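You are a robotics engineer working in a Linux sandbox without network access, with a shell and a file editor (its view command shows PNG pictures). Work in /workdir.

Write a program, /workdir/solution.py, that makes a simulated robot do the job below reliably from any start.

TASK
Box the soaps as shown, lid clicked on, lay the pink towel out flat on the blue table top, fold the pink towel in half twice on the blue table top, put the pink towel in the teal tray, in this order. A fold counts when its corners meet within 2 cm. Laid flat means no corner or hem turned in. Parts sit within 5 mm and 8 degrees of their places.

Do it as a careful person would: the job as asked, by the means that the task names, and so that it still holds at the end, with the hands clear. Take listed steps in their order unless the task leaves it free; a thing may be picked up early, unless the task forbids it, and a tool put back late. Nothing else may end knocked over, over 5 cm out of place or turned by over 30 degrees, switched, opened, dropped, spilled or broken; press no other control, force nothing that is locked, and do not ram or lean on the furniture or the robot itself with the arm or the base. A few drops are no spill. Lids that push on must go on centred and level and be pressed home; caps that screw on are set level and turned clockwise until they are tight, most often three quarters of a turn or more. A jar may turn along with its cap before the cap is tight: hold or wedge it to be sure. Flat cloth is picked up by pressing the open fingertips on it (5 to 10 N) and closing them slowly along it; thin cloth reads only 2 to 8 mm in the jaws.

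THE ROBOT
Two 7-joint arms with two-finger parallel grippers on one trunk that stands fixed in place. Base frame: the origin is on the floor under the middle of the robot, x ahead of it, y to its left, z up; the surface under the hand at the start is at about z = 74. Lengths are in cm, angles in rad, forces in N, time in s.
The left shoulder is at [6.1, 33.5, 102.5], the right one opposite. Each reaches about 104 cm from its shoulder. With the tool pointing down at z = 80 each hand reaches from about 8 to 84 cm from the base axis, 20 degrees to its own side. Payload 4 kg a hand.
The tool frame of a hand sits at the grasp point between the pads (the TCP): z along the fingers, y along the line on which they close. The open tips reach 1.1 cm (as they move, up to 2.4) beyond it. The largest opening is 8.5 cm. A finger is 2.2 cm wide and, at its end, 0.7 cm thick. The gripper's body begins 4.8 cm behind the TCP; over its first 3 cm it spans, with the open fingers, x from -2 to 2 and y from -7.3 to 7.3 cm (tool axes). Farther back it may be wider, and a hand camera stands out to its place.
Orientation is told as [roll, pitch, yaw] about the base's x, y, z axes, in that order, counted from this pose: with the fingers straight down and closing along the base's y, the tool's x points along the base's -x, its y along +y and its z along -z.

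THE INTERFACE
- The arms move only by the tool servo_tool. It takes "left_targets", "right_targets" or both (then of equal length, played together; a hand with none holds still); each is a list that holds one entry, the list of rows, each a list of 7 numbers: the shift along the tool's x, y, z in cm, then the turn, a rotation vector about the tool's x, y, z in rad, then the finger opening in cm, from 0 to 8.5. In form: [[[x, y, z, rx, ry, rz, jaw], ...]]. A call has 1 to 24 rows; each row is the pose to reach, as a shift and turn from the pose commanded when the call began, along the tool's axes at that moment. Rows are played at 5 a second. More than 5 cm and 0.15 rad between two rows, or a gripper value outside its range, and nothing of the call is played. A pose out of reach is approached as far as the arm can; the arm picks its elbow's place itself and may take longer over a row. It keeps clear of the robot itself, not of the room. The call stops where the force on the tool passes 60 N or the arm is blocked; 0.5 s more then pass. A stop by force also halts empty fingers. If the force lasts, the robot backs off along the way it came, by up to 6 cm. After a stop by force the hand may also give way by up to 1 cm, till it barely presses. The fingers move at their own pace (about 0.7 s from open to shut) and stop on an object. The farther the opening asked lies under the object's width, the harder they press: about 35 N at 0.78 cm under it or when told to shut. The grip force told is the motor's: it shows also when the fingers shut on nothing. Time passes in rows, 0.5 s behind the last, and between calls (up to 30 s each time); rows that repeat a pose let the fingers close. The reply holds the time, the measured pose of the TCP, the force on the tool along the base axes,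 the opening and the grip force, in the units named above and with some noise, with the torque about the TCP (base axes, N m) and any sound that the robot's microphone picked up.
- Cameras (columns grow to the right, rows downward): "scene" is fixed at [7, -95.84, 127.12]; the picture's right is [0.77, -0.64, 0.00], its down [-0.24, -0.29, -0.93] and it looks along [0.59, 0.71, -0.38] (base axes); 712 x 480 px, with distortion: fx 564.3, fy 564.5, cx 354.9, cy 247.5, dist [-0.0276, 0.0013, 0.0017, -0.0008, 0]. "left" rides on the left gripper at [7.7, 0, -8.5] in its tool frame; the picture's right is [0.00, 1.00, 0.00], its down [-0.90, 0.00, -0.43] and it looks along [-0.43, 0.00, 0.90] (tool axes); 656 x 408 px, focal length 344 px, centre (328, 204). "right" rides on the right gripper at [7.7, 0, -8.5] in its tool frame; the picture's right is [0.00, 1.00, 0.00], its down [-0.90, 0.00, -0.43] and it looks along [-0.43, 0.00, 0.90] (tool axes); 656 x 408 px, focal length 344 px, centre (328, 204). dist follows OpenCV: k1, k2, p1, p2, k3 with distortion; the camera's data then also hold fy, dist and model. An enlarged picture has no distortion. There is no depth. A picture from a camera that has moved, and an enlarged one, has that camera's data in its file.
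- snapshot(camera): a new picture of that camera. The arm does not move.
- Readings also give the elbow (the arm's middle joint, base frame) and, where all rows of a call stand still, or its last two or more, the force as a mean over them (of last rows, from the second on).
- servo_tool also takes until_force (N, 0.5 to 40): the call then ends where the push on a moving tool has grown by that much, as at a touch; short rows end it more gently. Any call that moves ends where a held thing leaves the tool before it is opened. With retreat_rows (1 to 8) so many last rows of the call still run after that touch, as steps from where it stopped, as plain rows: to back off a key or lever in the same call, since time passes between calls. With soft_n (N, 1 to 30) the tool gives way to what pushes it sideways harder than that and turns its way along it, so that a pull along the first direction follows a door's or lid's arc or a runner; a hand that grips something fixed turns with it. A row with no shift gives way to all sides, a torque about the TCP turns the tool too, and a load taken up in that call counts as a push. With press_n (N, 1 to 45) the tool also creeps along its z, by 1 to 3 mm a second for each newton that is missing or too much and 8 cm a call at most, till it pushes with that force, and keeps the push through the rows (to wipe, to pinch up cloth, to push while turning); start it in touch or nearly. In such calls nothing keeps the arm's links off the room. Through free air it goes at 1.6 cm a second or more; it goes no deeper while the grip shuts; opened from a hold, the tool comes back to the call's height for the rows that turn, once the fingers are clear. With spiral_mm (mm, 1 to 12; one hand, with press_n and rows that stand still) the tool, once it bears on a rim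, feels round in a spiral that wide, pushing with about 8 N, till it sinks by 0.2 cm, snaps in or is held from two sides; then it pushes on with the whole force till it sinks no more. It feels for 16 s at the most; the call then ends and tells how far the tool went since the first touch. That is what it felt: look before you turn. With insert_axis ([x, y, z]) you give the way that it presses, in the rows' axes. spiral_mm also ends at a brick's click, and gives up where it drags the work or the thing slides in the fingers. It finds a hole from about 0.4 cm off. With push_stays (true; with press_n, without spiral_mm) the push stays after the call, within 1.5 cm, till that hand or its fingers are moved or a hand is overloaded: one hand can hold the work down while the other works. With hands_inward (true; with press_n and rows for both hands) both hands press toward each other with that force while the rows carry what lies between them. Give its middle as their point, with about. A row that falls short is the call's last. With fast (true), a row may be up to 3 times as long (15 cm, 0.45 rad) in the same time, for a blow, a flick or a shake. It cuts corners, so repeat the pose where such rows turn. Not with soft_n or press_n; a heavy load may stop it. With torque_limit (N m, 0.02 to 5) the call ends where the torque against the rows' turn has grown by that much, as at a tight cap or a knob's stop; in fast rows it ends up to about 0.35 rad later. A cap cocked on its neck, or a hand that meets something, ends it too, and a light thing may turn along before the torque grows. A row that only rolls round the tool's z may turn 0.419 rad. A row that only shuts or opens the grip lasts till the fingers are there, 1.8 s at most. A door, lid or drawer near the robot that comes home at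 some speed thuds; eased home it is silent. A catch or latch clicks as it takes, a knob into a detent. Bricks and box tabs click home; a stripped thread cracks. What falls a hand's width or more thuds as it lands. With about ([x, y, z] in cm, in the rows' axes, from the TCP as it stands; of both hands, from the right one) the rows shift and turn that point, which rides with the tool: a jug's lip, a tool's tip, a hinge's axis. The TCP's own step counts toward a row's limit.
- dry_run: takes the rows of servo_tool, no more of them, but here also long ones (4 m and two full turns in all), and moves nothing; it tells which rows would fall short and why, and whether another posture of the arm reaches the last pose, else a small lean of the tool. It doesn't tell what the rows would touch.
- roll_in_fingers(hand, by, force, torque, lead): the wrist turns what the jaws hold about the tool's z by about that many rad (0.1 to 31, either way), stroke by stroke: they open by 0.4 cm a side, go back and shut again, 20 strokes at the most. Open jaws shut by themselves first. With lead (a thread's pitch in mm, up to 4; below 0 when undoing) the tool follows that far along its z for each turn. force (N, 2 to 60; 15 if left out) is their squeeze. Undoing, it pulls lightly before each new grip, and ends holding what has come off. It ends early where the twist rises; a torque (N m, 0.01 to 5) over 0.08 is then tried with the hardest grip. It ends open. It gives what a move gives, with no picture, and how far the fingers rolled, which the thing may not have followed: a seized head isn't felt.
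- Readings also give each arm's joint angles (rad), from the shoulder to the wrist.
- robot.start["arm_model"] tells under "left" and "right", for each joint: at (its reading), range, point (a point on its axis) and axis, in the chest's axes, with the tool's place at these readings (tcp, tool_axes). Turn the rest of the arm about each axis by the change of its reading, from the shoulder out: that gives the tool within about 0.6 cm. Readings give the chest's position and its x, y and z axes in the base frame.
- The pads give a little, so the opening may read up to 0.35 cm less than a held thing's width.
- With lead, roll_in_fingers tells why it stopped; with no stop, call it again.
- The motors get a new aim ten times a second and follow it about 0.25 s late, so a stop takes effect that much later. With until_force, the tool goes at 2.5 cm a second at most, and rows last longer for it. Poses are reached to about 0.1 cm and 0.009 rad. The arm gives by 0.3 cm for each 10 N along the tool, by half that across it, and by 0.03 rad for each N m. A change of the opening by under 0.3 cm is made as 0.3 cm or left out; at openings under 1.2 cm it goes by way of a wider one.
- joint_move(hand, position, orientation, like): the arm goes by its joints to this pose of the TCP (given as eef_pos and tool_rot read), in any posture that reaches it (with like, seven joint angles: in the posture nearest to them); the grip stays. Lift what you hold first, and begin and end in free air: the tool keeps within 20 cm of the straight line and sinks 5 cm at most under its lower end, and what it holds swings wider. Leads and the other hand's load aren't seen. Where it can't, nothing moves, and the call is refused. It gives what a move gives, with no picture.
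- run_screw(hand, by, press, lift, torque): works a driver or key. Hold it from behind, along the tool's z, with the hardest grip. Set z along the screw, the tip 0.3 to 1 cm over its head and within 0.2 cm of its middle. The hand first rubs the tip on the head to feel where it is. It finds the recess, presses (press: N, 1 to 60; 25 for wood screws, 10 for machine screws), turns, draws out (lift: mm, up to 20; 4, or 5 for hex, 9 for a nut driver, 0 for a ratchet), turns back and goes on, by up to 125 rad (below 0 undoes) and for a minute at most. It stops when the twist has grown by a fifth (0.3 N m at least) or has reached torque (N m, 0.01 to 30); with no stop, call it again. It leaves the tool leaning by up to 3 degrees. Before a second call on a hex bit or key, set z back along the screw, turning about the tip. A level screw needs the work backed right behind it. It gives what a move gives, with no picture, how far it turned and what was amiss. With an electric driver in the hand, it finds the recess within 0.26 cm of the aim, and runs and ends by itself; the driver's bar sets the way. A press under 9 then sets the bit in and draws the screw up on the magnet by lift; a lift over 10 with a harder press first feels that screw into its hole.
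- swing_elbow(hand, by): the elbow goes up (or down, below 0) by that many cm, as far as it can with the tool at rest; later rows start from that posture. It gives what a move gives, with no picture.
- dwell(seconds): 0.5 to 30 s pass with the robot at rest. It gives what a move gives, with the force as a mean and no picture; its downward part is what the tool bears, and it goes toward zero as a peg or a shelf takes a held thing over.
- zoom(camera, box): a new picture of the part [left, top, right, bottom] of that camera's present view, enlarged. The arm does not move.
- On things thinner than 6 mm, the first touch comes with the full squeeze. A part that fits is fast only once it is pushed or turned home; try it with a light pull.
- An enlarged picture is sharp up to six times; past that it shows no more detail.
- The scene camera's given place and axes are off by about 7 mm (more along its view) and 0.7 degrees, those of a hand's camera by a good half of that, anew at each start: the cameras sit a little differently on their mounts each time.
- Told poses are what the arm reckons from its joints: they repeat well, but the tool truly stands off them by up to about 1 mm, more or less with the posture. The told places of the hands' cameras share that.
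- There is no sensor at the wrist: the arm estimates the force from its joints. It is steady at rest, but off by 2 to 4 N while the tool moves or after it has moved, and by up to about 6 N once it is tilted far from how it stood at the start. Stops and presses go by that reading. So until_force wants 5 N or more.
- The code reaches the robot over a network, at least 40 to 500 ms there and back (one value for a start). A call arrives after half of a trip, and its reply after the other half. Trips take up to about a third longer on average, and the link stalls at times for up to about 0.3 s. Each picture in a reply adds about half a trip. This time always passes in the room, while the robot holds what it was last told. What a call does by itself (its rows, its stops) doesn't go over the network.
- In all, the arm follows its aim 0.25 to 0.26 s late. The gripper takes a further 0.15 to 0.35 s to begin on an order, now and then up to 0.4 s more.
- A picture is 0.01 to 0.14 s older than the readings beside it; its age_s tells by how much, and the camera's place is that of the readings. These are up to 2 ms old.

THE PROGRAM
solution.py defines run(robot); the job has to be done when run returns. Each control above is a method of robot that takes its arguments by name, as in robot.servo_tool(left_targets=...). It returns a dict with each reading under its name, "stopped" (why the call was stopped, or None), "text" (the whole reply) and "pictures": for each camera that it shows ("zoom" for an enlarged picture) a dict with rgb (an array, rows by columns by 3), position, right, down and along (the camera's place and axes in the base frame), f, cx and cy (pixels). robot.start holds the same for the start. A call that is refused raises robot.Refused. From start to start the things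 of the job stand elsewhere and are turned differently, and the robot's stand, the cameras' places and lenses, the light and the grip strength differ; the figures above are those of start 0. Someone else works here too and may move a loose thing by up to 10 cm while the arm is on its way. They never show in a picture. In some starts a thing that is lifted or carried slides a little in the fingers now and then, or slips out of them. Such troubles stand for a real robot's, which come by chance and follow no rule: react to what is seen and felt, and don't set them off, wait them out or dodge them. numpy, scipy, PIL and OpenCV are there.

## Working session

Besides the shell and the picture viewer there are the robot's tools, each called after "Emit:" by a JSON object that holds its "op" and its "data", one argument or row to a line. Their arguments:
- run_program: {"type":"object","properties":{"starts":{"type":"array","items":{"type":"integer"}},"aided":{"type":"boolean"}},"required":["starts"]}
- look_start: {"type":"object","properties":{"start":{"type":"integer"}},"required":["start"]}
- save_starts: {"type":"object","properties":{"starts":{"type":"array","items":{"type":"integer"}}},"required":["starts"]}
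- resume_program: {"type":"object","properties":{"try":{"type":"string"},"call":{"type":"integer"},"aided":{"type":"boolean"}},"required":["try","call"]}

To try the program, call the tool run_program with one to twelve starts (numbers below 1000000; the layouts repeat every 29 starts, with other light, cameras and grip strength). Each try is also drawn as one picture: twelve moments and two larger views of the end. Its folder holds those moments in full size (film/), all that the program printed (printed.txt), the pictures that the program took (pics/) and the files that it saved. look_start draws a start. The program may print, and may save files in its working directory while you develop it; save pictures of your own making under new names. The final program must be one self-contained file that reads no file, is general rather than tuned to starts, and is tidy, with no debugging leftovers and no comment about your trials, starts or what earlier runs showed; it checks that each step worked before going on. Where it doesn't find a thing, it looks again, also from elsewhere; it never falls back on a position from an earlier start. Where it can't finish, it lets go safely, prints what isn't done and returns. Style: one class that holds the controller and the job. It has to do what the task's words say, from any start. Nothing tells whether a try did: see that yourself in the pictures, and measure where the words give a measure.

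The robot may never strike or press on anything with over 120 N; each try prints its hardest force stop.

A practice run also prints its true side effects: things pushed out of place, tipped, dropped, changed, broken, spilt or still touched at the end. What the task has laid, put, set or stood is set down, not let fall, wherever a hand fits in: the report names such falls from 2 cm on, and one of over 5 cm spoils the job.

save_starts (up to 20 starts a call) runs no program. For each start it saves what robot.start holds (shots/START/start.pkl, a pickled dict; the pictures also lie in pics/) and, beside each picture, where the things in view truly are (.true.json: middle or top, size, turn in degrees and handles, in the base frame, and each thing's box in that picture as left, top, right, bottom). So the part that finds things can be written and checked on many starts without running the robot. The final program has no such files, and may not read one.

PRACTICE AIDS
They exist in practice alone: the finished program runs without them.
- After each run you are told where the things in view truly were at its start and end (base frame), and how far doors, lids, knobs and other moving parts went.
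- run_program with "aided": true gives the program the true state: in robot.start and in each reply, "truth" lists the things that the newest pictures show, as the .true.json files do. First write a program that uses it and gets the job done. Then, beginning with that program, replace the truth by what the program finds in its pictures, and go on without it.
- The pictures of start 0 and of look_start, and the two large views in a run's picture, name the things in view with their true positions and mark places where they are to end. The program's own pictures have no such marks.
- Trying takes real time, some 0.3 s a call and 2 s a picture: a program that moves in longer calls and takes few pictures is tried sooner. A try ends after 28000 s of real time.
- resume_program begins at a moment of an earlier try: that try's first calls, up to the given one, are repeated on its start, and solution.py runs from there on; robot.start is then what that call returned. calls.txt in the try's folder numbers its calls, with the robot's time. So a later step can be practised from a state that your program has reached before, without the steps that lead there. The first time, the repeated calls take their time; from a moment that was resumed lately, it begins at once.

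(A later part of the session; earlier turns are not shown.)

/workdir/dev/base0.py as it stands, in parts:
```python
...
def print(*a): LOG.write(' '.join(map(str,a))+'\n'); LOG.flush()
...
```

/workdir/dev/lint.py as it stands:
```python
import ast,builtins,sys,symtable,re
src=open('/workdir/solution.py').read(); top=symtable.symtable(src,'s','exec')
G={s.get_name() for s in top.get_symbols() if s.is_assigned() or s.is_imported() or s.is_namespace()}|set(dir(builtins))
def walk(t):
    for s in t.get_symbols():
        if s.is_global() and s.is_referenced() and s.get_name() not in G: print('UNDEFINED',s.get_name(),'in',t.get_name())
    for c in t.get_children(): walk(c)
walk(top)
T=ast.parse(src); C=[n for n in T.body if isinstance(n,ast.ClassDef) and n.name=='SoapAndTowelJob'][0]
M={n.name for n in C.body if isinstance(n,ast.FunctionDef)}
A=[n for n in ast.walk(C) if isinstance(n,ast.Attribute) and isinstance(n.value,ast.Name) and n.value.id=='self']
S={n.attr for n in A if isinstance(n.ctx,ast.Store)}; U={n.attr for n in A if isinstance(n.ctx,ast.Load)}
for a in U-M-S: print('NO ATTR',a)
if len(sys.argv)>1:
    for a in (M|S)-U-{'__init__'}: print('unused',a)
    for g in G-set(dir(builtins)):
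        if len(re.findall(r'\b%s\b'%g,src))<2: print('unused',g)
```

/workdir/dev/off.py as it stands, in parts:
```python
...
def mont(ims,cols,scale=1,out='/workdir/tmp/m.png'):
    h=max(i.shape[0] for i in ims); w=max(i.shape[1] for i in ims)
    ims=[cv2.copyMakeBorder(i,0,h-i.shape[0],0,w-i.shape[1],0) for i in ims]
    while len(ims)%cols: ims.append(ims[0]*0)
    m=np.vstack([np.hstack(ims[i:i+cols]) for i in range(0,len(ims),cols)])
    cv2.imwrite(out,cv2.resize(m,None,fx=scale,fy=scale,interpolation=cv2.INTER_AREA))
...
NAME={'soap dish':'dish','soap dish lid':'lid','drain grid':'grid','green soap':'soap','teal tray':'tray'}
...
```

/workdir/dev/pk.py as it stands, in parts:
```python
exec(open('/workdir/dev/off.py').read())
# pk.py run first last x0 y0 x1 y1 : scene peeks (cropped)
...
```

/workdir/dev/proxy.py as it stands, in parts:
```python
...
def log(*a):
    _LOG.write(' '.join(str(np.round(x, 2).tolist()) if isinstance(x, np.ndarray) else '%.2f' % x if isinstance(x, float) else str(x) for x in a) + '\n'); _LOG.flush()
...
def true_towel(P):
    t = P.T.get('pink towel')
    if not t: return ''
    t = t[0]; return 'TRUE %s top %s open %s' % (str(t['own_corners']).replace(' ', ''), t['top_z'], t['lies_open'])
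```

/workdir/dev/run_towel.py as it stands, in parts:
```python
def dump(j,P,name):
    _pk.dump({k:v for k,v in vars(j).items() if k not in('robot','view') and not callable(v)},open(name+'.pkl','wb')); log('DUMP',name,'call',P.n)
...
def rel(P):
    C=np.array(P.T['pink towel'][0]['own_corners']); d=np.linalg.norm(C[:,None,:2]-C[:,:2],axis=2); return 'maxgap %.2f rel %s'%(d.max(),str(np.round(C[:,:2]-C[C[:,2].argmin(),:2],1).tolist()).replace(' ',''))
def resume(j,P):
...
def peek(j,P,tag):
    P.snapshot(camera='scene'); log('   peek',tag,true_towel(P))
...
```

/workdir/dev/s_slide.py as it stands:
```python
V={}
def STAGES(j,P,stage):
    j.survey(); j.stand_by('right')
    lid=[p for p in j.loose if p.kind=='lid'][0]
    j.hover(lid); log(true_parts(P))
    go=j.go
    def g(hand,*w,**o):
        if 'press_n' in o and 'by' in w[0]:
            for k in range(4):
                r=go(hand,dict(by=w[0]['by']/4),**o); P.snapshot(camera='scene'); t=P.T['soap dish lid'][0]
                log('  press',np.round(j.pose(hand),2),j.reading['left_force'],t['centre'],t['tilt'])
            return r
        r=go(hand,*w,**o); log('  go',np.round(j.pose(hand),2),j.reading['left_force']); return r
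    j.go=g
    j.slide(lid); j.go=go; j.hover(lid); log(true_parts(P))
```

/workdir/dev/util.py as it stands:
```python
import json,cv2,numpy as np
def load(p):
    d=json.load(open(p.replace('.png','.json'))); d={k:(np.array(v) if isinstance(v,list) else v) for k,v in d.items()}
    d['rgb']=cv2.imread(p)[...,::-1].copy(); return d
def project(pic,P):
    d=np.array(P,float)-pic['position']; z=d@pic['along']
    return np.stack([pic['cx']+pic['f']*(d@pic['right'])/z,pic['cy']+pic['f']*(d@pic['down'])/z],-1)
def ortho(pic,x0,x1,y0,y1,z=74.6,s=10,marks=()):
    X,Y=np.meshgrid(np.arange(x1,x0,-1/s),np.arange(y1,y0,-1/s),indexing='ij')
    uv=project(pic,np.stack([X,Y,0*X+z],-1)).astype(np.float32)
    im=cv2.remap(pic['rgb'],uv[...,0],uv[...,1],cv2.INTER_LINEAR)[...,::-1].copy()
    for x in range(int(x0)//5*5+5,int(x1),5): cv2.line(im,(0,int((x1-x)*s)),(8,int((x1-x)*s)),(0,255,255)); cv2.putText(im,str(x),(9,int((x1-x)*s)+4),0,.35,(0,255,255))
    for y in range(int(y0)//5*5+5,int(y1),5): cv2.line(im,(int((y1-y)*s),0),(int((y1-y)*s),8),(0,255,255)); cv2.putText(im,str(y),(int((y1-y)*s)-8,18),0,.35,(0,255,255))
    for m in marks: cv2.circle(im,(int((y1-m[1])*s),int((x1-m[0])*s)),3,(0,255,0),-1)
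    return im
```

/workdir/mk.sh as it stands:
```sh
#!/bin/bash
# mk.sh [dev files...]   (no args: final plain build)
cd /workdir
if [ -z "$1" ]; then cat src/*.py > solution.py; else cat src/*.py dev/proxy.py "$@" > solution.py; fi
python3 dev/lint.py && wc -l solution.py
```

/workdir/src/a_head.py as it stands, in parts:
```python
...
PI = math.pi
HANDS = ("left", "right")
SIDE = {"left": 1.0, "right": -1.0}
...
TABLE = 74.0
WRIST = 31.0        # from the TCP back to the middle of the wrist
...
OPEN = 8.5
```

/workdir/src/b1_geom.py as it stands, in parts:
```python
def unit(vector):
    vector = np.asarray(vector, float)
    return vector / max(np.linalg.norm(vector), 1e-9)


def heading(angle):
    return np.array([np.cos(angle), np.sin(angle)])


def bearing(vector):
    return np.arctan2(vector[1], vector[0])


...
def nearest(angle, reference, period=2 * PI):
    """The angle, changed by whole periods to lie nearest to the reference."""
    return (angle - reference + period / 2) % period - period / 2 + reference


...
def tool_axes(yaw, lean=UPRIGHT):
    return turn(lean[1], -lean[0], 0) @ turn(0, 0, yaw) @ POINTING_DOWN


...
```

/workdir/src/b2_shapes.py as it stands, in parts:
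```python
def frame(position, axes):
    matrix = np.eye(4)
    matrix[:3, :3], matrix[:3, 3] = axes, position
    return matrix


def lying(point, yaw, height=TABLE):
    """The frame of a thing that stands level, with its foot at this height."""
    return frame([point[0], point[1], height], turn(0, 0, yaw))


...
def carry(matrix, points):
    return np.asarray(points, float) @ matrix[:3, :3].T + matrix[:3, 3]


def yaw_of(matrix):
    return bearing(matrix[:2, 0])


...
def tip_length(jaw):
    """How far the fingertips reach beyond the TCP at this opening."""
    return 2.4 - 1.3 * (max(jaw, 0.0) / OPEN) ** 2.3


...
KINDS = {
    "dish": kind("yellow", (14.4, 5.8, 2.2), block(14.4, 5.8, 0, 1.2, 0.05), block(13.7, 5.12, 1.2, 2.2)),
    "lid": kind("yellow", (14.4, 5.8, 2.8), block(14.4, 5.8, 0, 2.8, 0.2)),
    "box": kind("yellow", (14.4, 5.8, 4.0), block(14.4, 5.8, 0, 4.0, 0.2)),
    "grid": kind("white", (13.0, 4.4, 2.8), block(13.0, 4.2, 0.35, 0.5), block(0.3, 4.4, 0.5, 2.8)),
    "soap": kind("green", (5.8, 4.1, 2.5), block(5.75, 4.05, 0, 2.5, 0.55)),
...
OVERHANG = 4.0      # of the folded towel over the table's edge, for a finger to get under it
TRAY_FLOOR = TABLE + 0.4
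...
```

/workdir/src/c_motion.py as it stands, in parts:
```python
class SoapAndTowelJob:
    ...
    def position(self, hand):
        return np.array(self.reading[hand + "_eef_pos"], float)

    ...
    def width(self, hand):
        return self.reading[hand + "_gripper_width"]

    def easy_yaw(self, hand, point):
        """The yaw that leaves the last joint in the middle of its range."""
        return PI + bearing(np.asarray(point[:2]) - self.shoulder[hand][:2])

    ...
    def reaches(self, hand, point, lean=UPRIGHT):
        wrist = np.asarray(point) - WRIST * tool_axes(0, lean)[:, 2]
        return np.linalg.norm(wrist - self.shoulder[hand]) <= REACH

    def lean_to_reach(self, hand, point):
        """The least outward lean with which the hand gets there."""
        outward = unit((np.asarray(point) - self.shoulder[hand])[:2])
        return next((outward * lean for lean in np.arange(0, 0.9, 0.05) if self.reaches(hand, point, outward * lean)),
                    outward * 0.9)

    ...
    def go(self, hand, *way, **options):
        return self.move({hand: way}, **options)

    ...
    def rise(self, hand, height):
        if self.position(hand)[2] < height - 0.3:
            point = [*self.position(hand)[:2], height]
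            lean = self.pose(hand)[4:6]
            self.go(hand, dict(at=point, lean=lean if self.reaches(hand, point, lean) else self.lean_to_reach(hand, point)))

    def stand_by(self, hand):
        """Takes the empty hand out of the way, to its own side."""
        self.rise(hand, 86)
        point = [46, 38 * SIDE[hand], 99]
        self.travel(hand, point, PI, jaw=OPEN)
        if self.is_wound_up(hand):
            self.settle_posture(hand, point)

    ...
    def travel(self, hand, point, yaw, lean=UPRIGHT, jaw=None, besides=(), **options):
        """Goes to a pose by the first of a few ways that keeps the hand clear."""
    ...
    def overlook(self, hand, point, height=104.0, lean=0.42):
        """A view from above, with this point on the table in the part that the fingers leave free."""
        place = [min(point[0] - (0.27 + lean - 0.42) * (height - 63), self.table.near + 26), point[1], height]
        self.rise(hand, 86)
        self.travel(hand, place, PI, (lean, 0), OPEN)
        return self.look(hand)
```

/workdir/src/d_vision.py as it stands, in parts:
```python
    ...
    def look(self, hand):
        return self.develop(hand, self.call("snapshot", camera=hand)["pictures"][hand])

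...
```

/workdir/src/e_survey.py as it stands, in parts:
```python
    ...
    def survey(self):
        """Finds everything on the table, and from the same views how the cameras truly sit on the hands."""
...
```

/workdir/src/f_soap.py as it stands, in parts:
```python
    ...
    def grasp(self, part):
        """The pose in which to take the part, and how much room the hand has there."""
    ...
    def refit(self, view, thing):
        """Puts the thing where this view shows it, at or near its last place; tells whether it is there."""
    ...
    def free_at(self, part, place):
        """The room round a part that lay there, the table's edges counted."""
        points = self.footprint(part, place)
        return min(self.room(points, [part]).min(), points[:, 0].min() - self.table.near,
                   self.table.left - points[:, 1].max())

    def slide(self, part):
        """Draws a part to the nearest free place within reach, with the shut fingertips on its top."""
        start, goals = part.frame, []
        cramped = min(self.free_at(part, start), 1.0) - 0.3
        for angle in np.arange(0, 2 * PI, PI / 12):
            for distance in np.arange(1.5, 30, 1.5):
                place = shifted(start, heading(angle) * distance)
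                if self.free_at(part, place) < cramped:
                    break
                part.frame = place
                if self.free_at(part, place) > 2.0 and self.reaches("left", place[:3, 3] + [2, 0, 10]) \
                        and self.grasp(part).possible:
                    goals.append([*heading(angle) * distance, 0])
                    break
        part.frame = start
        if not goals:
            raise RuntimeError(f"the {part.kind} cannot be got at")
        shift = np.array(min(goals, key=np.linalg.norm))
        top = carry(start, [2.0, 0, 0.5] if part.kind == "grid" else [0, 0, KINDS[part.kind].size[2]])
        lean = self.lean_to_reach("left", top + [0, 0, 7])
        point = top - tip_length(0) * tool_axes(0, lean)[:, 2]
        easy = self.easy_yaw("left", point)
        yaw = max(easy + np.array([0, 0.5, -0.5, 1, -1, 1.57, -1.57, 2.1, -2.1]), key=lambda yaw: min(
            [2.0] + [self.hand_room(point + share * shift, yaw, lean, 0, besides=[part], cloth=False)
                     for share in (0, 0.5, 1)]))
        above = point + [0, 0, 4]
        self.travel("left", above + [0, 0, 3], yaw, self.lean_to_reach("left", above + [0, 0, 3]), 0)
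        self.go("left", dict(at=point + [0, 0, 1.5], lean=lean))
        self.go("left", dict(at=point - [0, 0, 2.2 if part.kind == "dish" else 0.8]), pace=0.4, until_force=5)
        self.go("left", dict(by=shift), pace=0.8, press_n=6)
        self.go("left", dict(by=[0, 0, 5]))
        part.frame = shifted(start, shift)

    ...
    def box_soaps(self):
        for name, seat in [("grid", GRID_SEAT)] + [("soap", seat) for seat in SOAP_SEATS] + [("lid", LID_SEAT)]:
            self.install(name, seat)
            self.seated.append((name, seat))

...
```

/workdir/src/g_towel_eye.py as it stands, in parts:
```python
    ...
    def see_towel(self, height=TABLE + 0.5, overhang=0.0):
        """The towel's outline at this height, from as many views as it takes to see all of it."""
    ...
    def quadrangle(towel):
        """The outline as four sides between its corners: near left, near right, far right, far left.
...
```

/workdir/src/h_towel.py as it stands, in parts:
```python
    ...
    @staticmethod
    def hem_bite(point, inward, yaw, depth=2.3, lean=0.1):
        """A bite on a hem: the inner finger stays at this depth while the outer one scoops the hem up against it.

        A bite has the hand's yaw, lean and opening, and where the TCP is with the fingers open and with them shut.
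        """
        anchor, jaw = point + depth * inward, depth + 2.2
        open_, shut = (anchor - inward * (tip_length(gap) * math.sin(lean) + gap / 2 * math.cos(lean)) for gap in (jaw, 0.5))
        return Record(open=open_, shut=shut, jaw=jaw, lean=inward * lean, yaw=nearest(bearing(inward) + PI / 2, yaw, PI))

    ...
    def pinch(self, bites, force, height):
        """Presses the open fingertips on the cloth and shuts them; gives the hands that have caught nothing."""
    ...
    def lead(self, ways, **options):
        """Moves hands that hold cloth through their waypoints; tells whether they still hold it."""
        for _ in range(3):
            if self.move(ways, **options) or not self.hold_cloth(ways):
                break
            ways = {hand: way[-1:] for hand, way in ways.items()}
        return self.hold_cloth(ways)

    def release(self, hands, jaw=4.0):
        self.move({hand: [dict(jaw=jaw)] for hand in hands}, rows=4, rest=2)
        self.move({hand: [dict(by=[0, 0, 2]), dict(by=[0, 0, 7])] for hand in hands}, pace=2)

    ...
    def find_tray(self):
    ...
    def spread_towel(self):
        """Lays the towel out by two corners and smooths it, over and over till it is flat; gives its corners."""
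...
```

```bash
cd /workdir && cat > tmp/a.py <<'E'
exec(open('/workdir/dev/off.py').read())
import matplotlib; matplotlib.use('Agg')
E
cat > tmp/a.py <<'E'
exec(open('/workdir/dev/off.py').read())
ims=[]
for n in range(16):
    T={}
    for f in glob.glob('/workdir/shots/%d/pics/*.true.json'%n):
        d=json.load(open(f)); d=d if isinstance(d,list) else d.get('things',d)
        for t in d: T[(t['name'],tuple(t.get('centre',t.get('top',[0]))))]=t
    if n==0: print([ (k,list(v)) for k,v in T.items()])
    im=np.full((300,420,3),60,np.uint8); px=lambda p:np.int32(np.stack([(65-np.array(p)[...,1])*3.3,(112-np.array(p)[...,0])*3.3],-1))
    for (name,c),t in T.items():
        if name in NAME:
            s=KINDS[NAME[name]].size/2; F=lying(c,math.radians(t['yaw']))
            cv2.fillPoly(im,[px(carry(F,[[s[0],s[1],0],[-s[0],s[1],0],[-s[0],-s[1],0],[s[0],-s[1],0]])[:,:2])],dict(dish=(0,140,200),lid=(0,255,255),grid=(255,255,255),soap=(0,200,0),tray=(200,200,0))[NAME[name]])
        elif name=='pink towel': cv2.circle(im,tuple(px(c[:2]).tolist()),35,(180,100,255),1)
        elif name=='leaflet':
            F=lying(c,math.radians(t['yaw'])); cv2.polylines(im,[px(carry(F,[[21,9.6,0],[-21,9.6,0],[-21,-9.6,0],[21,-9.6,0]])[:,:2])],True,(255,255,255))
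        elif 'table' in name: cv2.rectangle(im,tuple(px([c[0]-34,c[1]-59]).tolist()),tuple(px([c[0]+34,c[1]+59]).tolist()),(200,100,50))
    cv2.circle(im,tuple(px([6.1,33.3]).tolist()),int(70.5*3.3),(0,0,255),1); cv2.putText(im,str(n),(380,30),0,.8,(255,255,255))
    ims.append(im)
mont(ims,4,0.8)
E
python3 tmp/a.py | cut -c1-600
```

```text
[(('soap dish', (67.8, 25.9, 75.1)), ['name', 'centre', 'size', 'yaw', 'tilt', 'foot_top_z', 'box']), (('drain grid', (50.3, 19.4, 75.4)), ['name', 'centre', 'size', 'yaw', 'tilt', 'foot_top_z', 'box']), (('green soap', (47.5, 38.4, 75.2)), ['name', 'centre', 'size', 'yaw', 'tilt', 'foot_top_z', 'box']), (('green soap', (67.4, 51.5, 75.2)), ['name', 'centre', 'size', 'yaw', 'tilt', 'foot_top_z', 'box']), (('soap dish lid', (88.0, 28.2, 75.4)), ['name', 'centre', 'size', 'yaw', 'tilt', 'foot_top_z', 'box']), (('pink towel', (65.4, 0.3, 76.0)), ['name', 'centre', 'corners', 'top_z', 'own_corners
```

View /workdir/tmp/m.png

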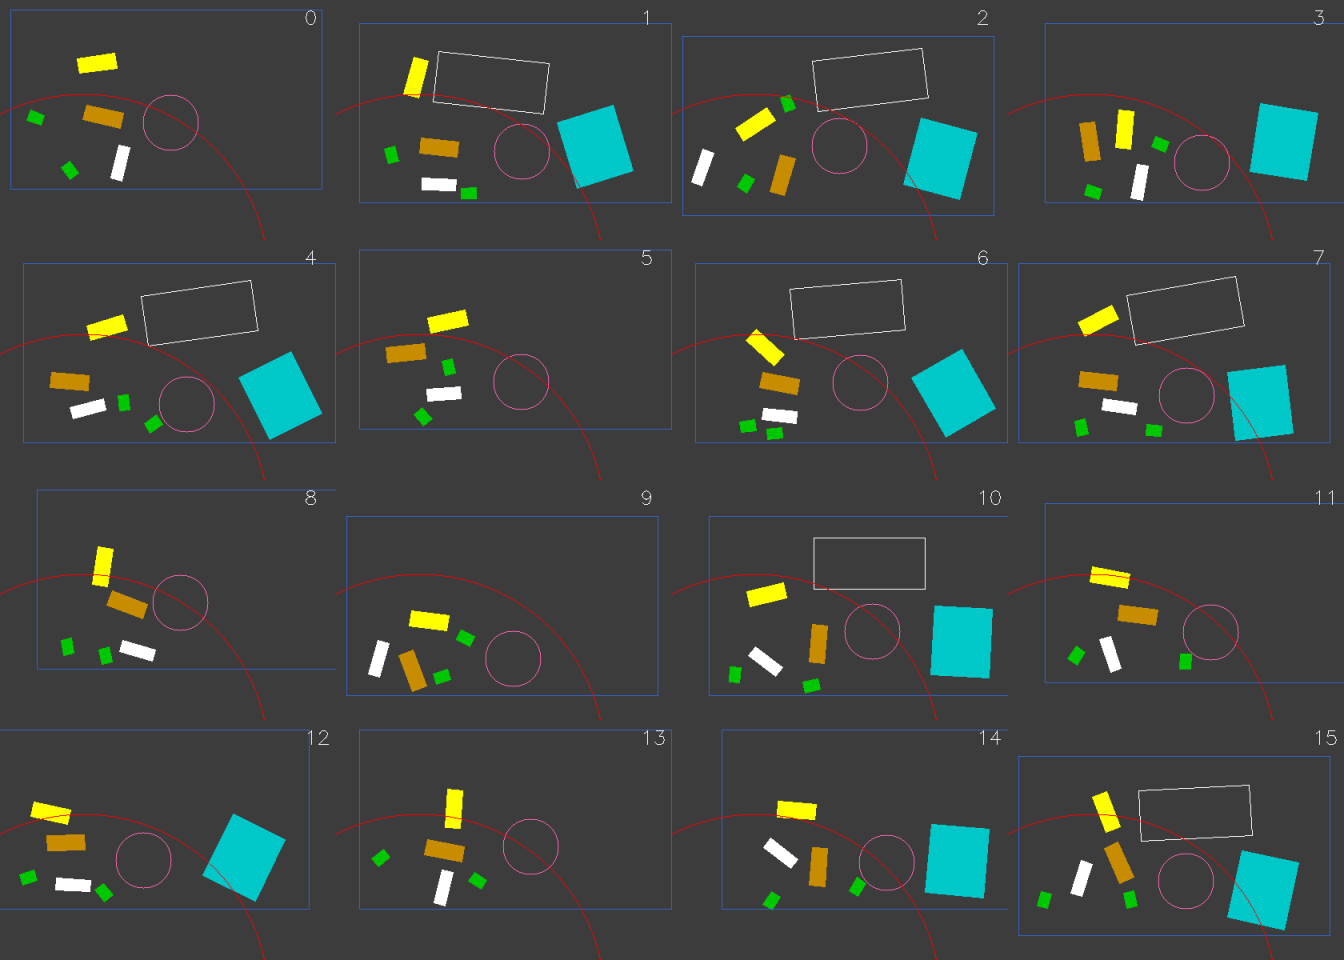

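```bash
cd /workdir && sed -i 's/    j.hover(lid); log(true_parts(P))\n    go/XX/' dev/s_slide.py && python3 - <<'E'
p='/workdir/dev/s_slide.py'; s=open(p).read()
s=s.replace("    go=j.go\n","    go=j.go; j.loose=[lid]\n"); open(p,'w').write(s)
E
./mk.sh dev/run_towel.py dev/s_slide.py
```

```text
1502 solution.py
```

Emit:
{"op": "run_program", "data": {
  "starts": [0,29,58],
  "aided": true
}}

```text
start 0: the program ran to its end; ended at 90 s after 37 calls; force stops 0; side effects: none; picture: runs/035_start0/film.png
truly, at the start (base frame, cm): soap dish middle [67.8, 25.9, 75.1], turned -103.0 degrees; drain grid middle [50.3, 19.4, 75.4], turned -13.0 degrees; green soap middle [47.5, 38.4, 75.2], turned 36.0 degrees; green soap middle [67.4, 51.5, 75.2], turned 69.0 degrees; soap dish lid middle [88.0, 28.2, 75.4], turned -82.0 degrees; pink towel middle [65.4, 0.3, 76.0], its own corners [[75.4, 0.8, 74.3], [66.3, -9.4, 74.3], [63.8, -14.6, 76.1], [66.5, 12.7, 75.1]], 32% lying open; blue table top top [74.2, 2.0, 74.0], turned -90.0 degrees; towel tray top [58.8, -32.3, 74.4], turned -78.0 degrees
truly, at the end (base frame, cm): soap dish middle [67.8, 25.9, 75.1], turned -103.0 degrees; drain grid middle [50.3, 19.4, 75.4], turned -13.0 degrees; green soap middle [47.5, 38.4, 75.2], turned 36.0 degrees; green soap middle [67.4, 51.5, 75.2], turned 69.0 degrees; soap dish lid middle [73.9, 42.6, 75.4], turned -83.0 degrees; pink towel middle [65.4, 0.3, 76.0], its own corners [[75.4, 0.8, 74.3], [66.3, -9.4, 74.3], [63.8, -14.6, 76.1], [66.5, 12.7, 75.1]], 32% lying open; towel tray top [58.8, -32.3, 74.4], turned -78.0 degrees; teal tray middle [58.8, -32.3, 75.7], turned -78.0 degrees

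start 29: the program ran to its end; ended at 81 s after 37 calls; force stops 0; side effects: none; picture: runs/035_start29/film.png
truly, at the start (base frame, cm): soap dish middle [67.8, 25.9, 75.1], turned -103.0 degrees; drain grid middle [50.3, 19.4, 75.4], turned -13.0 degrees; green soap middle [47.5, 38.4, 75.2], turned 36.0 degrees; green soap middle [67.4, 51.5, 75.2], turned 69.0 degrees; soap dish lid middle [88.0, 28.2, 75.4], turned -82.0 degrees; pink towel middle [65.4, 0.3, 76.0], its own corners [[75.4, 0.8, 74.3], [66.3, -9.4, 74.3], [63.8, -14.6, 76.1], [66.5, 12.7, 75.1]], 32% lying open; blue table top top [74.2, 2.0, 74.0], turned -90.0 degrees; towel tray top [58.8, -32.3, 74.4], turned -78.0 degrees; teal tray middle [58.8, -32.3, 75.7], turned -78.0 degrees; leaflet middle [89.3, -7.9, 87.3], turned -85.0 degrees
truly, at the end (base frame, cm): soap dish middle [67.8, 25.9, 75.1], turned -103.0 degrees; drain grid middle [50.3, 19.4, 75.4], turned -13.0 degrees; green soap middle [47.5, 38.4, 75.2], turned 36.0 degrees; green soap middle [67.4, 51.5, 75.2], turned 69.0 degrees; soap dish lid middle [73.9, 42.7, 75.4], turned -82.0 degrees; pink towel middle [65.4, 0.3, 76.0], its own corners [[75.4, 0.8, 74.3], [66.3, -9.4, 74.3], [63.8, -14.6, 76.1], [66.5, 12.7, 75.1]], 32% lying open; towel tray top [58.8, -32.3, 74.4], turned -78.0 degrees; teal tray middle [58.8, -32.3, 75.7], turned -78.0 degrees

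start 58: the program ran to its end; ended at 85 s after 37 calls; force stops 0; side effects: none; picture: runs/035_start58/film.png
truly, at the start (base frame, cm): soap dish middle [67.8, 25.9, 75.1], turned -103.0 degrees; drain grid middle [50.3, 19.4, 75.4], turned -13.0 degrees; green soap middle [47.5, 38.4, 75.2], turned 36.0 degrees; green soap middle [67.4, 51.5, 75.2], turned 69.0 degrees; soap dish lid middle [88.0, 28.2, 75.4], turned -82.0 degrees; pink towel middle [65.4, 0.3, 76.0], its own corners [[75.4, 0.8, 74.3], [66.3, -9.4, 74.3], [63.8, -14.6, 76.1], [66.5, 12.7, 75.1]], 32% lying open; blue table top top [74.2, 2.0, 74.0], turned -90.0 degrees; towel tray top [58.8, -32.3, 74.4], turned -78.0 degrees; teal tray middle [58.8, -32.3, 75.7], turned -78.0 degrees
truly, at the end (base frame, cm): soap dish middle [67.8, 25.9, 75.1], turned -103.0 degrees; drain grid middle [50.3, 19.4, 75.4], turned -13.0 degrees; green soap middle [47.5, 38.4, 75.2], turned 36.0 degrees; green soap middle [67.4, 51.5, 75.2], turned 69.0 degrees; soap dish lid middle [73.7, 42.6, 75.4], turned -82.0 degrees; pink towel middle [65.4, 0.3, 76.0], its own corners [[75.4, 0.8, 74.3], [66.3, -9.4, 74.3], [63.8, -14.6, 76.1], [66.5, 12.7, 75.1]], 32% lying open; blue table top top [74.2, 2.0, 74.0], turned -90.0 degrees; towel tray top [58.8, -32.3, 74.4], turned -78.0 degrees; teal tray middle [58.8, -32.3, 75.7], turned -78.0 degrees
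```

```bash
cd /workdir && grep -h "  go\|  press\|!" runs/035*/log.txt | sed 's/, /,/g' | cut -c1-150
```

```text
  go [87.05,28.17,86.18,3.08,0.4,-0.03,0.0] [-2.1,-2.3,1.7]
  go [87.02,28.24,80.35,3.08,0.4,-0.03,0.0] [-1.5,-0.1,1.8]
  go [87.12,28.21,79.4,3.08,0.41,-0.03,0.0] [-1.8,-0.5,3.1]
  press [83.86,31.9,79.4,3.08,0.41,-0.02,0.0] [-1.1,-1.7,7.9] [85.1,31.6,75.4] 0
  press [80.43,35.44,79.38,3.08,0.41,-0.03,0.0] [0.1,-2.5,9.6] [81.7,35.1,75.4] 0
  press [76.74,39.16,79.37,3.08,0.41,-0.02,0.0] [0.5,-3.2,10.2] [78.0,38.8,75.4] 0
  press [73.1,42.88,79.38,3.08,0.41,-0.02,0.0] [0.5,-3.0,11.9] [74.4,42.5,75.4] 0
  go [72.73,43.09,83.53,3.08,0.4,-0.02,0.0] [-1.5,-0.5,0.6]
  go [87.11,28.24,85.94,3.08,0.4,-0.03,0.0] [1.1,0.1,-2.1]
  go [87.17,28.52,80.6,3.08,0.4,-0.02,0.0] [1.7,-0.4,-1.1]
  go [87.21,28.46,79.43,3.08,0.4,-0.02,0.0] [0.2,0.3,-0.2]
  press [84.27,31.86,79.39,3.08,0.41,-0.03,0.0] [3.5,-3.2,8.6] [85.3,31.4,75.4] 0
  press [80.82,35.54,79.39,3.08,0.42,-0.03,0.0] [2.6,-3.2,11.5] [81.9,35.1,75.4] 0
  press [77.03,39.28,79.37,3.08,0.41,-0.03,0.0] [3.7,-4.5,10.3] [78.1,38.8,75.4] 0
  press [73.48,42.91,79.36,3.08,0.42,-0.03,0.0] [3.5,-4.2,12.9] [74.6,42.4,75.4] 0
  go [72.91,43.18,83.05,3.08,0.4,-0.03,0.0] [1.0,1.6,-1.8]
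  go [87.18,28.2,85.95,3.08,0.39,-0.03,0.0] [0.5,1.0,-1.5]
  go [87.32,28.38,80.51,3.08,0.4,-0.02,0.0] [1.5,1.1,0.0]
  go [87.31,28.23,79.53,3.08,0.4,-0.02,0.0] [0.8,1.1,-0.4]
  press [84.26,31.71,79.54,3.08,0.42,-0.03,0.0] [1.0,-0.7,8.2] [85.2,31.5,75.4] 0
  press [80.76,35.28,79.5,3.08,0.42,-0.03,0.0] [1.9,-1.9,10.0] [81.7,35.0,75.4] 0
  press [77.09,38.97,79.51,3.07,0.42,-0.03,0.0] [3.9,-1.5,10.0] [78.1,38.7,75.4] 0
  press [73.33,42.69,79.49,3.07,0.42,-0.02,0.0] [0.6,-2.6,11.0] [74.3,42.4,75.4] 0
  go [73.0,42.94,83.45,3.08,0.4,-0.02,0.0] [0.5,0.3,-0.8]
```

```bash
cd /workdir && python3 - <<'E'
import re
def sub(p,a,b):
    s=open(p).read(); assert a in s,(p,a); open(p,'w').write(s.replace(a,b))
p='src/f_soap.py'
sub(p,'''                if self.free_at(part, place) < cramped:
                    break
                part.frame = place
                if self.free_at(part, place) > 2.0 and self.reaches("left", place[:3, 3] + [2, 0, 10]) \\
                        and self.grasp(part).possible:
                    goals.append([*heading(angle) * distance, 0])
                    break
''','''                free, part.frame = self.free_at(part, place), place
                if free < cramped:
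                    break
                if free > 1.0 and self.reaches("left", place[:3, 3] + [1.2, 0, 10]) and self.grasp(part).possible:
                    goals.append((distance + 12 * max(0, 2.5 - free), *heading(angle) * distance, 0))
                    if free > 2.5:
                        break
''')
sub(p,'''        shift = np.array(min(goals, key=np.linalg.norm))
        top = carry(start, [2.0, 0, 0.5] if part.kind == "grid" else [0, 0, KINDS[part.kind].size[2]])
        lean = self.lean_to_reach("left", top + [0, 0, 7])
''','''        shift = np.array(min(goals)[1:])
        top = carry(start, [2.0, 0, 0.5] if part.kind == "grid" else [0, 0, KINDS[part.kind].size[2]])
        lean = self.lean_to_reach("left", top + [0, 0, 7])
        # Leaning fingers touch with their near edge, and a part that is drawn by its front half tips over.
        top += [*0.9 * unit(lean), 0] - 0.5 * unit(shift)
''')
sub(p,'''        self.go("left", dict(by=shift), pace=0.8, press_n=6)
''','''        self.go("left", {}, rows=8, press_n=7)
        self.go("left", dict(by=shift), pace=0.8, press_n=7)
''')
p='src/h_towel.py'
sub(p,"def hem_bite(point, inward, yaw, depth=2.3, lean=0.1):","def hem_bite(point, inward, yaw, depth=2.3, jaw=4.5, lean=0.1):")
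sub(p,"anchor, jaw = point + depth * inward, depth + 2.2","anchor = point + depth * inward")
E
cat > src/i_fold.py <<'E'

    # ------------------------------------------------------------------ folding

    def carry_over(self, bites, goals, rise, landing, power=1.0):
        """Carries the pinched hem over in an arc."""
        shares = (1 - np.cos(np.linspace(0, PI, 9)[1:])) / 2
        self.lead({hand: [dict(at=[*bite.shut + (goals[hand] - bite.shut) * share, landing + rise * abs(math.sin(PI * share)) ** power],
                               lean=bite.lean * (1 - share)) for share in shares]
                   for hand, bite in bites.items()}, pace=2)
        V['peek']('over')

    def fold_forward(self, corners):
        """Lays the far hem on the near one."""
        along, v = unit(corners[1] - corners[0]), V['f1']
        bites, goals = {}, {}
        for hand, far, near in zip(HANDS, corners[[3, 2]], corners[:2]):
            inward = unit(near - far)
            bites[hand] = self.hem_bite(far + 1.6 * SIDE[hand] * unit(corners[2] - corners[3]), inward, -SIDE[hand] * PI / 2)
            goals[hand] = near + (1.6 - v['taut']) * SIDE[hand] * along - v['short'] * inward + v['shear'] * along
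        held = not self.pinch(bites, 8, TABLE + 4.5)
        if held:
            self.carry_over(bites, goals, 9, TABLE + 3.7)
            self.release(bites, 5)
        self.stand_by("right")
        return held

    def fold_sideways(self, corners):
        """Lays the left end on the right one, and brushes out the hem that the fingers have turned up."""
        v = V['f2']
        start, end = np.array([1 - v['at'], v['at']]) @ corners[[[0, 3], [1, 2]]]
        inward = unit(end - start)
        bites = {"left": self.hem_bite(start, inward, PI, 4.5, 6.0, v['lean'])}
        if self.pinch(bites, 8, TABLE + 4.6):
            return False
        self.carry_over(bites, {"left": end - v['short'] * inward}, 12, TABLE + 4.6, v['power'])
        self.go("left", dict(jaw=3.5), rows=4)
        self.go("left", dict(by=[0, 0, 0.8]), dict(by=[*7 * inward, 0]), pace=1.5)
        self.release(bites)
        return True
E
cat > src/j_tray.py <<'E'

    # ------------------------------------------------------------------ into the tray

    def swivel(self, middle, facing, goal):
        """Under the open fingertips, turns the end that faces this way toward the robot and slides the towel to the goal."""
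        yaw = nearest(facing + PI / 2, self.easy_yaw("left", middle) + nearest(facing - PI, 0) / 2, PI)
        twist = nearest(PI - facing, 0)
        self.rise("left", 86)
        self.travel("left", [*middle, 86], yaw, jaw=OPEN)
        self.go("left", dict(at=[*middle, TABLE + 4.4]), pace=2)
        self.go("left", {}, rows=12, press_n=V['press'])
        height = self.position("left")[2]
        spot = [max(middle[0], self.table.near + 13) if abs(twist) > 0.5 else middle[0], goal[1], height]
        self.go("left", dict(at=spot), dict(yaw=yaw + twist / 2), dict(yaw=yaw + twist), dict(at=[*goal, height]),
                pace=0.6, rows=2 + int(6 * abs(twist)), rest=1, press_n=V['press'])
        self.go("left", dict(by=[0, 0, 1.5]), dict(by=[0, 0, 7]), pace=2)

    def bring_to_edge(self, corners):
        """Brings the folded towel's open end over the table's edge; gives its corners there."""
        length = np.linalg.norm((corners[1] + corners[2] - corners[0] - corners[3]) / 2)
        goal = np.array([self.table.near - OVERHANG + length / 2, -3.0])
        middle, facing = corners.mean(axis=0), bearing(corners[1] + corners[2] - corners[0] - corners[3])
        for _ in range(4):
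            self.swivel(middle, facing, goal)
            corners = self.quadrangle(self.see_towel(TABLE + 1.6, 9)).corners
            facing = bearing(corners[0] + corners[1] - corners[2] - corners[3])
            middle = corners[2:].mean(axis=0) + heading(facing) * length / 2
            if abs(middle[0] - goal[0]) < 0.7 and abs(middle[1] - goal[1]) < 3 and abs(nearest(facing - PI, 0)) < 0.12:
                return corners, length
        raise RuntimeError("the folded towel does not slide to the table's edge")

    @staticmethod
    def scoop_pose(finger, yaw, jaw, lean):
        """The waypoint at which a hand that leans this way has its upper fingertip at this point."""
        axis = tool_axes(0, heading(yaw) * lean)[:, 2]
        across = np.array([*heading(yaw) * math.cos(lean), math.sin(lean)])
        return dict(at=np.asarray(finger) - across * max(jaw, 2.0) / 2 - axis * tip_length(jaw), yaw=yaw - PI / 2,
                    lean=heading(yaw) * lean, jaw=jaw)

    def take_folded(self, corners):
        """Takes all layers of the overhanging end between the fingers and lifts them; tells whether they hang."""
        lean = V['lean']
        finger = np.array([self.table.near + 1.5, corners[0, 1] - V['inset'], TABLE + 1.8])
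        self.stand_by("left")
        self.go("right", self.scoop_pose(finger + [4, -12, 18], 0, 8.0, 0.3), self.scoop_pose(finger + [-3, 0, 9], 0, 8.0, lean))
        self.go("right", self.scoop_pose(finger + [-2, 0, 3], 0, 8.0, lean), pace=2, until_force=15)
        self.go("right", self.scoop_pose(finger, 0, 8.0, lean), pace=0.6, until_force=10)
        V['peek']('at')
        for _ in range(3):
            if self.go("right", *[self.scoop_pose(finger, 0, jaw, lean) for jaw in np.linspace(self.jaw["right"], 0, 9)[1:]], rows=2, rest=2):
                break
        V['peek']('shut')
        return self.lead({"right": [self.scoop_pose(finger + step, 0, 0, lean) for step in ([1, 0, 4], [5, 0, 10], [11, 0, 15])]}, pace=1.5)

    def lay_in_tray(self, corners, length):
        """Lowers the hanging towel into the tray, far end first, and draws the fingers out from it."""
        def pose(x, z, jaw=0.0, lean=None):
            yaw = nearest(yaw_of(self.tray.frame) + PI / 2, 0, PI)
            finger = carry(lying(self.tray.frame[:2, 3], yaw, 0), [x, aside, z])
            most = np.clip((finger[0] - 33) / WRIST, 0.2, 0.6)
            return self.scoop_pose(finger, yaw, jaw, most if lean is None else lean)

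        aside = np.linalg.norm(corners[3] - corners[2]) / 2 - V['inset']
        end = OVERHANG + 1.5 - length / 2
        V['peek']('hang')
        for _ in range(3):
            before = self.tray.frame
            self.lead({"right": [pose(4, TABLE + 19, lean=0.25)]}, pace=2)
            view = self.look("right")
            view.hidden |= ndimage.binary_dilation(ndimage.binary_opening(view.masks["pink"]), iterations=6)
            if self.refit(view, self.tray) and np.linalg.norm((self.tray.frame - before)[:2, 3]) < 2:
                break
        self.lead({"right": [pose(7, TABLE + 17), pose(7, TRAY_FLOOR + 13)]}, pace=1.5)
        V['peek']('touch')
        self.lead({"right": [pose(4, TRAY_FLOOR + 10), pose(end + 2, TRAY_FLOOR + 5), pose(end, TRAY_FLOOR + 2.4)]}, pace=1.0)
        V['peek']('laid')
        self.go("right", pose(end + 1.5, TRAY_FLOOR + 3.4, 3.8), rows=4, rest=3)
        V['peek']('open')
        self.go("right", pose(end - 1.2, TRAY_FLOOR + 4.8, 3.8), pose(end - 3.5, TRAY_FLOOR + 8, 3.8), pace=0.8)
        self.rise("right", 90)
E
cat > dev/s_c.py <<'E'
V=dict(f1=dict(taut=0.0,short=1.3,shear=1.0),f2=dict(at=0.42,short=5.85,lean=0.05,power=0.5),press=5,lean=0.6,inset=5.5)
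exec(open('/workdir/tmp/variant.py').read())
def C(P): return np.array(P.T['pink towel'][0]['own_corners'])
def order(P,c): return np.linalg.norm(c[:,None]-C(P)[:,:2],axis=2).argmin(1)
def tray(P): t=P.T['teal tray'][0]; return 'tray %s %s'%(t['centre'][:2],t['yaw'])
def STAGES(j,P,stage):
    V['peek']=lambda tag: peek(j,P,tag)
    f=j.see_towel; n=[0]
    def g(*a):
        n[0]+=1
        if n[0]>16: raise RuntimeError('enough')
        r=f(*a); log('     ',tray(P)); return r
    j.see_towel=g
    def four(tag,k):
        T=C(P)[k,:2]; d=np.linalg.norm(T[:,None]-T,axis=2).max(); log(tag,'gap %.2f'%d,'outer',T[0]-T[1],'low-in',T[2]-T[1],'up-in',T[3]-T[1],'at',T[1]); return d
    j.survey(); j.stand_by('right'); j.box_soaps(); dump(j,P,'boxed')
    c=j.spread_towel(); dump(j,P,'flat'); k=order(P,c)
    j.fold_forward(c)
    s=j.quadrangle(j.see_towel(75.1)); c=s.corners; dump(j,P,'half'); T=C(P)[k,:2]; log('HALF left',T[3]-T[0],'right',T[2]-T[1],'sides',s.sides)
    j.fold_sideways(c)
    s=j.quadrangle(j.see_towel(75.6)); c=s.corners; dump(j,P,'quarter'); four('QUARTER',k); log('QSIDES',s.sides,s.stray)
    if abs(s.sides-[20,15,20,15]).max()>3: return
    j.find_tray(); j.stand_by('right')
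    c,l=j.bring_to_edge(c); dump(j,P,'edge'); four('EDGE near %.1f'%j.table.near,k)
    if j.take_folded(c):
        log('WIDTH',j.width('right')); j.lay_in_tray(c,l)
    j.overlook('right',j.tray.frame[:2,3],104); log(true_towel(P),tray(P)); print(four('FINAL',k))
E
echo "" > tmp/variant.py
cat > res.sh <<'E'
#!/bin/bash
for d in /workdir/runs/$1*; do echo "== ${d##*/} $(grep -c lay_out $d/log.txt) lays, $(grep -c 'slide ' $d/log.txt) slides, $(grep -c look_round $d/log.txt) looks"; grep -h "^HALF\|^QUARTER\|^QSIDES\|^EDGE\|^WIDTH\|^FINAL\|Error\|^END\|${2:-zzzz}" $d/log.txt | sed 's/, /,/g' | cut -c1-${W:-160}; done
E
chmod +x res.sh; ./mk.sh dev/run_towel.py dev/s_c.py
```

```text
1537 solution.py
```

Emit:
{"op": "run_program", "data": {
  "starts": [0,12,13,9],
  "aided": true
}}

```text
start 0: the program ran to its end; ended at 600 s after 251 calls; force stops 0; side effects: none; picture: runs/036_start0/film.png
truly, at the start (base frame, cm): soap dish middle [67.8, 25.9, 75.1], turned -103.0 degrees; drain grid middle [50.3, 19.4, 75.4], turned -13.0 degrees; green soap middle [47.5, 38.4, 75.2], turned 36.0 degrees; green soap middle [67.4, 51.5, 75.2], turned 69.0 degrees; soap dish lid middle [88.0, 28.2, 75.4], turned -82.0 degrees; pink towel middle [65.4, 0.3, 76.0], its own corners [[75.4, 0.8, 74.3], [66.3, -9.4, 74.3], [63.8, -14.6, 76.1], [66.5, 12.7, 75.1]], 32% lying open; blue table top top [74.2, 2.0, 74.0], turned -90.0 degrees; towel tray top [58.8, -32.3, 74.4], turned -78.0 degrees
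truly, at the end (base frame, cm): soap dish middle [56.3, 37.0, 75.1], turned -180.0 degrees; soap dish lid middle [56.3, 37.0, 76.6], turned -180.0 degrees; pink towel middle [58.5, -31.8, 75.6], its own corners [[49.3, -27.8, 76.6], [48.4, -29.8, 74.7], [47.5, -27.6, 74.7], [47.3, -28.4, 75.5]], 27% lying open; blue table top top [74.2, 2.0, 74.0], turned -90.0 degrees; towel tray top [58.8, -32.3, 74.4], turned -78.0 degrees; teal tray middle [58.8, -32.3, 75.7], turned -78.0 degrees
2.3769728648009414

start 12: the program ran to its end; ended at 673 s after 330 calls; force stops 0; side effects: none; picture: runs/036_start12/film.png
truly, at the start (base frame, cm): soap dish middle [65.5, 40.0, 75.1], turned -88.0 degrees; drain grid middle [49.5, 37.3, 75.4], turned -93.0 degrees; green soap middle [52.3, 54.3, 75.2], turned 109.0 degrees; green soap middle [46.6, 25.6, 75.2], turned 39.0 degrees; soap dish lid middle [76.7, 45.8, 75.4], turned 78.0 degrees; pink towel middle [58.8, 10.5, 76.1], its own corners [[67.1, 15.8, 74.3], [63.0, 2.2, 74.3], [64.7, -2.4, 76.2], [53.7, 20.8, 75.6]], 29% lying open; blue table top top [74.2, 7.0, 74.0], turned -90.0 degrees; towel tray top [59.9, -27.5, 74.4], turned -116.0 degrees; teal tray middle [59.9, -27.5, 75.7], turned -116.0 degrees
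truly, at the end (base frame, cm): soap dish middle [56.3, 43.5, 75.1], turned 180.0 degrees; soap dish lid middle [56.3, 43.5, 76.6], turned 0.0 degrees; pink towel middle [56.2, 6.4, 74.9], its own corners [[56.1, 12.7, 75.7], [70.8, -4.4, 74.3], [41.4, -2.8, 74.3], [56.7, 5.2, 75.4]], 51% lying open; blue table top top [74.2, 7.0, 74.0], turned -90.0 degrees; towel tray top [59.9, -27.5, 74.4], turned -116.0 degrees; teal tray middle [59.9, -27.5, 75.7], turned -116.0 degrees; orange tub middle [51.2, -75.5, 76.0], turned -90.0 degrees

start 13: the program ran to its end; ended at 602 s after 264 calls; force stops 0; side effects: none; picture: runs/036_start13/film.png
truly, at the start (base frame, cm): soap dish middle [62.5, 23.9, 75.1], turned -101.0 degrees; drain grid middle [48.4, 24.2, 75.4], turned 166.0 degrees; green soap middle [59.7, 48.0, 75.2], turned 130.0 degrees; green soap middle [51.1, 11.3, 75.2], turned -124.0 degrees; soap dish lid middle [78.3, 20.3, 75.4], turned 176.0 degrees; pink towel middle [64.1, -8.7, 76.0], its own corners [[73.6, -7.5, 74.3], [65.8, -18.4, 74.3], [63.7, -23.9, 75.8], [63.4, 3.9, 74.9]], 31% lying open; blue table top top [74.2, -3.0, 74.0], turned -90.0 degrees; towel tray top [63.3, -38.4, 74.4], turned -83.0 degrees
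truly, at the end (base frame, cm): soap dish middle [56.2, 35.8, 75.1], turned 0.0 degrees; soap dish lid middle [56.2, 35.8, 76.6], turned -180.0 degrees; pink towel middle [62.3, -37.9, 75.6], its own corners [[52.0, -32.9, 75.8], [52.3, -32.5, 75.3], [52.2, -32.6, 74.7], [53.1, -32.7, 76.4]], 26% lying open; blue table top top [74.2, -3.0, 74.0], turned -90.0 degrees; towel tray top [63.3, -38.5, 74.4], turned -83.0 degrees; teal tray middle [63.3, -38.5, 75.7], turned -83.0 degrees
1.1180339887498953

start 9: the program ran to its end; ended at 397 s after 209 calls; force stops 0; side effects: none; picture: runs/036_start9/film.png
truly, at the start (base frame, cm): soap dish middle [39.7, 35.8, 75.1], turned 21.0 degrees; drain grid middle [44.3, 48.7, 75.4], turned 164.0 degrees; green soap middle [52.1, 15.9, 75.2], turned -117.0 degrees; green soap middle [37.4, 24.8, 75.2], turned -71.0 degrees; soap dish lid middle [58.7, 29.7, 75.4], turned 82.0 degrees; pink towel middle [44.4, -2.0, 76.0], its own corners [[54.1, -3.6, 74.3], [43.9, -11.8, 74.3], [41.9, -16.2, 74.5], [46.7, 8.7, 75.7]], 30% lying open; blue table top top [64.2, 2.0, 74.0], turned -90.0 degrees; towel tray top [53.7, -32.5, 74.4], turned -73.0 degrees
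truly, at the end (base frame, cm): soap dish middle [46.3, 37.5, 75.1], turned 0.0 degrees; soap dish lid middle [46.3, 37.5, 76.6], turned 0.0 degrees; pink towel middle [52.4, -30.5, 75.6], its own corners [[44.3, -25.2, 76.3], [40.9, -27.4, 74.9], [40.7, -28.1, 75.2], [42.5, -27.3, 75.9]], 29% lying open; blue table top top [64.2, 2.0, 74.0], turned -90.0 degrees; towel tray top [53.7, -32.5, 74.4], turned -73.0 degrees; teal tray middle [53.7, -32.5, 75.7], turned -73.0 degrees
4.622769732530485
```

```bash
cd /workdir && ./res.sh 036 "!"
```

```text
== 036_start0 1 lays, 1 slides, 0 looks
   ! #99 {'heard': 'snap'}
HALF left [-0.7,-0.7] right [-2.4,-0.3] sides [37.94,15.87,38.13,15.46]
QUARTER gap 2.43 outer [-1.3,1.1] low-in [-2.4,-0.4] up-in [-1.7,-1.0] at [43.7,-14.3]
QSIDES [20.02,15.67,19.05,14.88] 1.19
EDGE near 39.2 gap 2.80 outer [0.6,2.1] low-in [-0.1,2.8] up-in [-0.8,2.0] at [36.4,2.1]
WIDTH 1.12
FINAL gap 2.38 outer [0.9,2.0] low-in [-0.9,2.2] up-in [-1.1,1.4] at [48.4,-29.8]
END 22:28:20 599.40 738.50
== 036_start12 2 lays, 1 slides, 1 looks
   ! #43 row 1 (left hand): the held thing left the tool; the comman
   ! #113 {'heard': 'snap'}
   ! #308 {'right hand out of reach,approached as far a': 'row 14 (row 14: joint 4 at its end (1 is at the shoulder); short by 2.6 cm and 0.087 rad)'}
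   ! #309 {'right hand out of reach,approached as far a': 'row 5 (row 5: joint 4 at its end (1 is at the shoulder); short by 1.5 cm and 0.0 rad)'}
HALF left [28.8,-1.6] right [29.6,-1.3] sides [37.75,29.62,37.46,28.87]
QUARTER gap 29.44 outer [15.3,8.0] low-in [29.4,-1.6] up-in [14.7,15.5] at [41.4,-2.8]
QSIDES [18.72,29.27,18.71,29.15] 0.50
END 22:30:14 673.00 863.98
== 036_start13 2 lays, 1 slides, 0 looks
   ! #98 {'heard': 'snap'}
HALF left [-1.0,-1.2] right [0.5,-0.9] sides [38.53,14.61,38.63,15.29]
QUARTER gap 1.43 outer [1.4,0.2] low-in [0.5,-0.8] up-in [0.8,-1.1] at [42.4,-14.7]
QSIDES [19.99,15.32,18.23,15.13] 0.83
EDGE near 39.2 gap 1.30 outer [-0.1,-1.1] low-in [-0.8,-0.5] up-in [-1.1,-0.7] at [36.3,4.5]
WIDTH 1.47
FINAL gap 1.12 outer [0.9,-0.1] low-in [0.1,0.1] up-in [-0.2,-0.3] at [52.2,-32.6]
END 22:30:01 601.60 852.94
== 036_start9 1 lays, 0 slides, 0 looks
   ! #80 {'heard': 'snap'}
HALF left [-0.2,-1.7] right [0.4,-1.1] sides [38.98,14.44,37.63,14.63]
QUARTER gap 3.01 outer [-0.4,1.9] low-in [0.4,-1.0] up-in [0.2,0.1] at [33.8,-12.8]
QSIDES [19.83,13.81,18.47,15.81] 1.22
EDGE near 29.2 gap 2.64 outer [1.4,0.7] low-in [-1.0,-0.4] up-in [-0.1,-0.2] at [26.3,4.0]
WIDTH 1.33
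FINAL gap 4.62 outer [3.4,2.2] low-in [-0.2,-0.7] up-in [1.6,0.1] at [40.9,-27.4]
END 22:25:04 396.60 555.49
```

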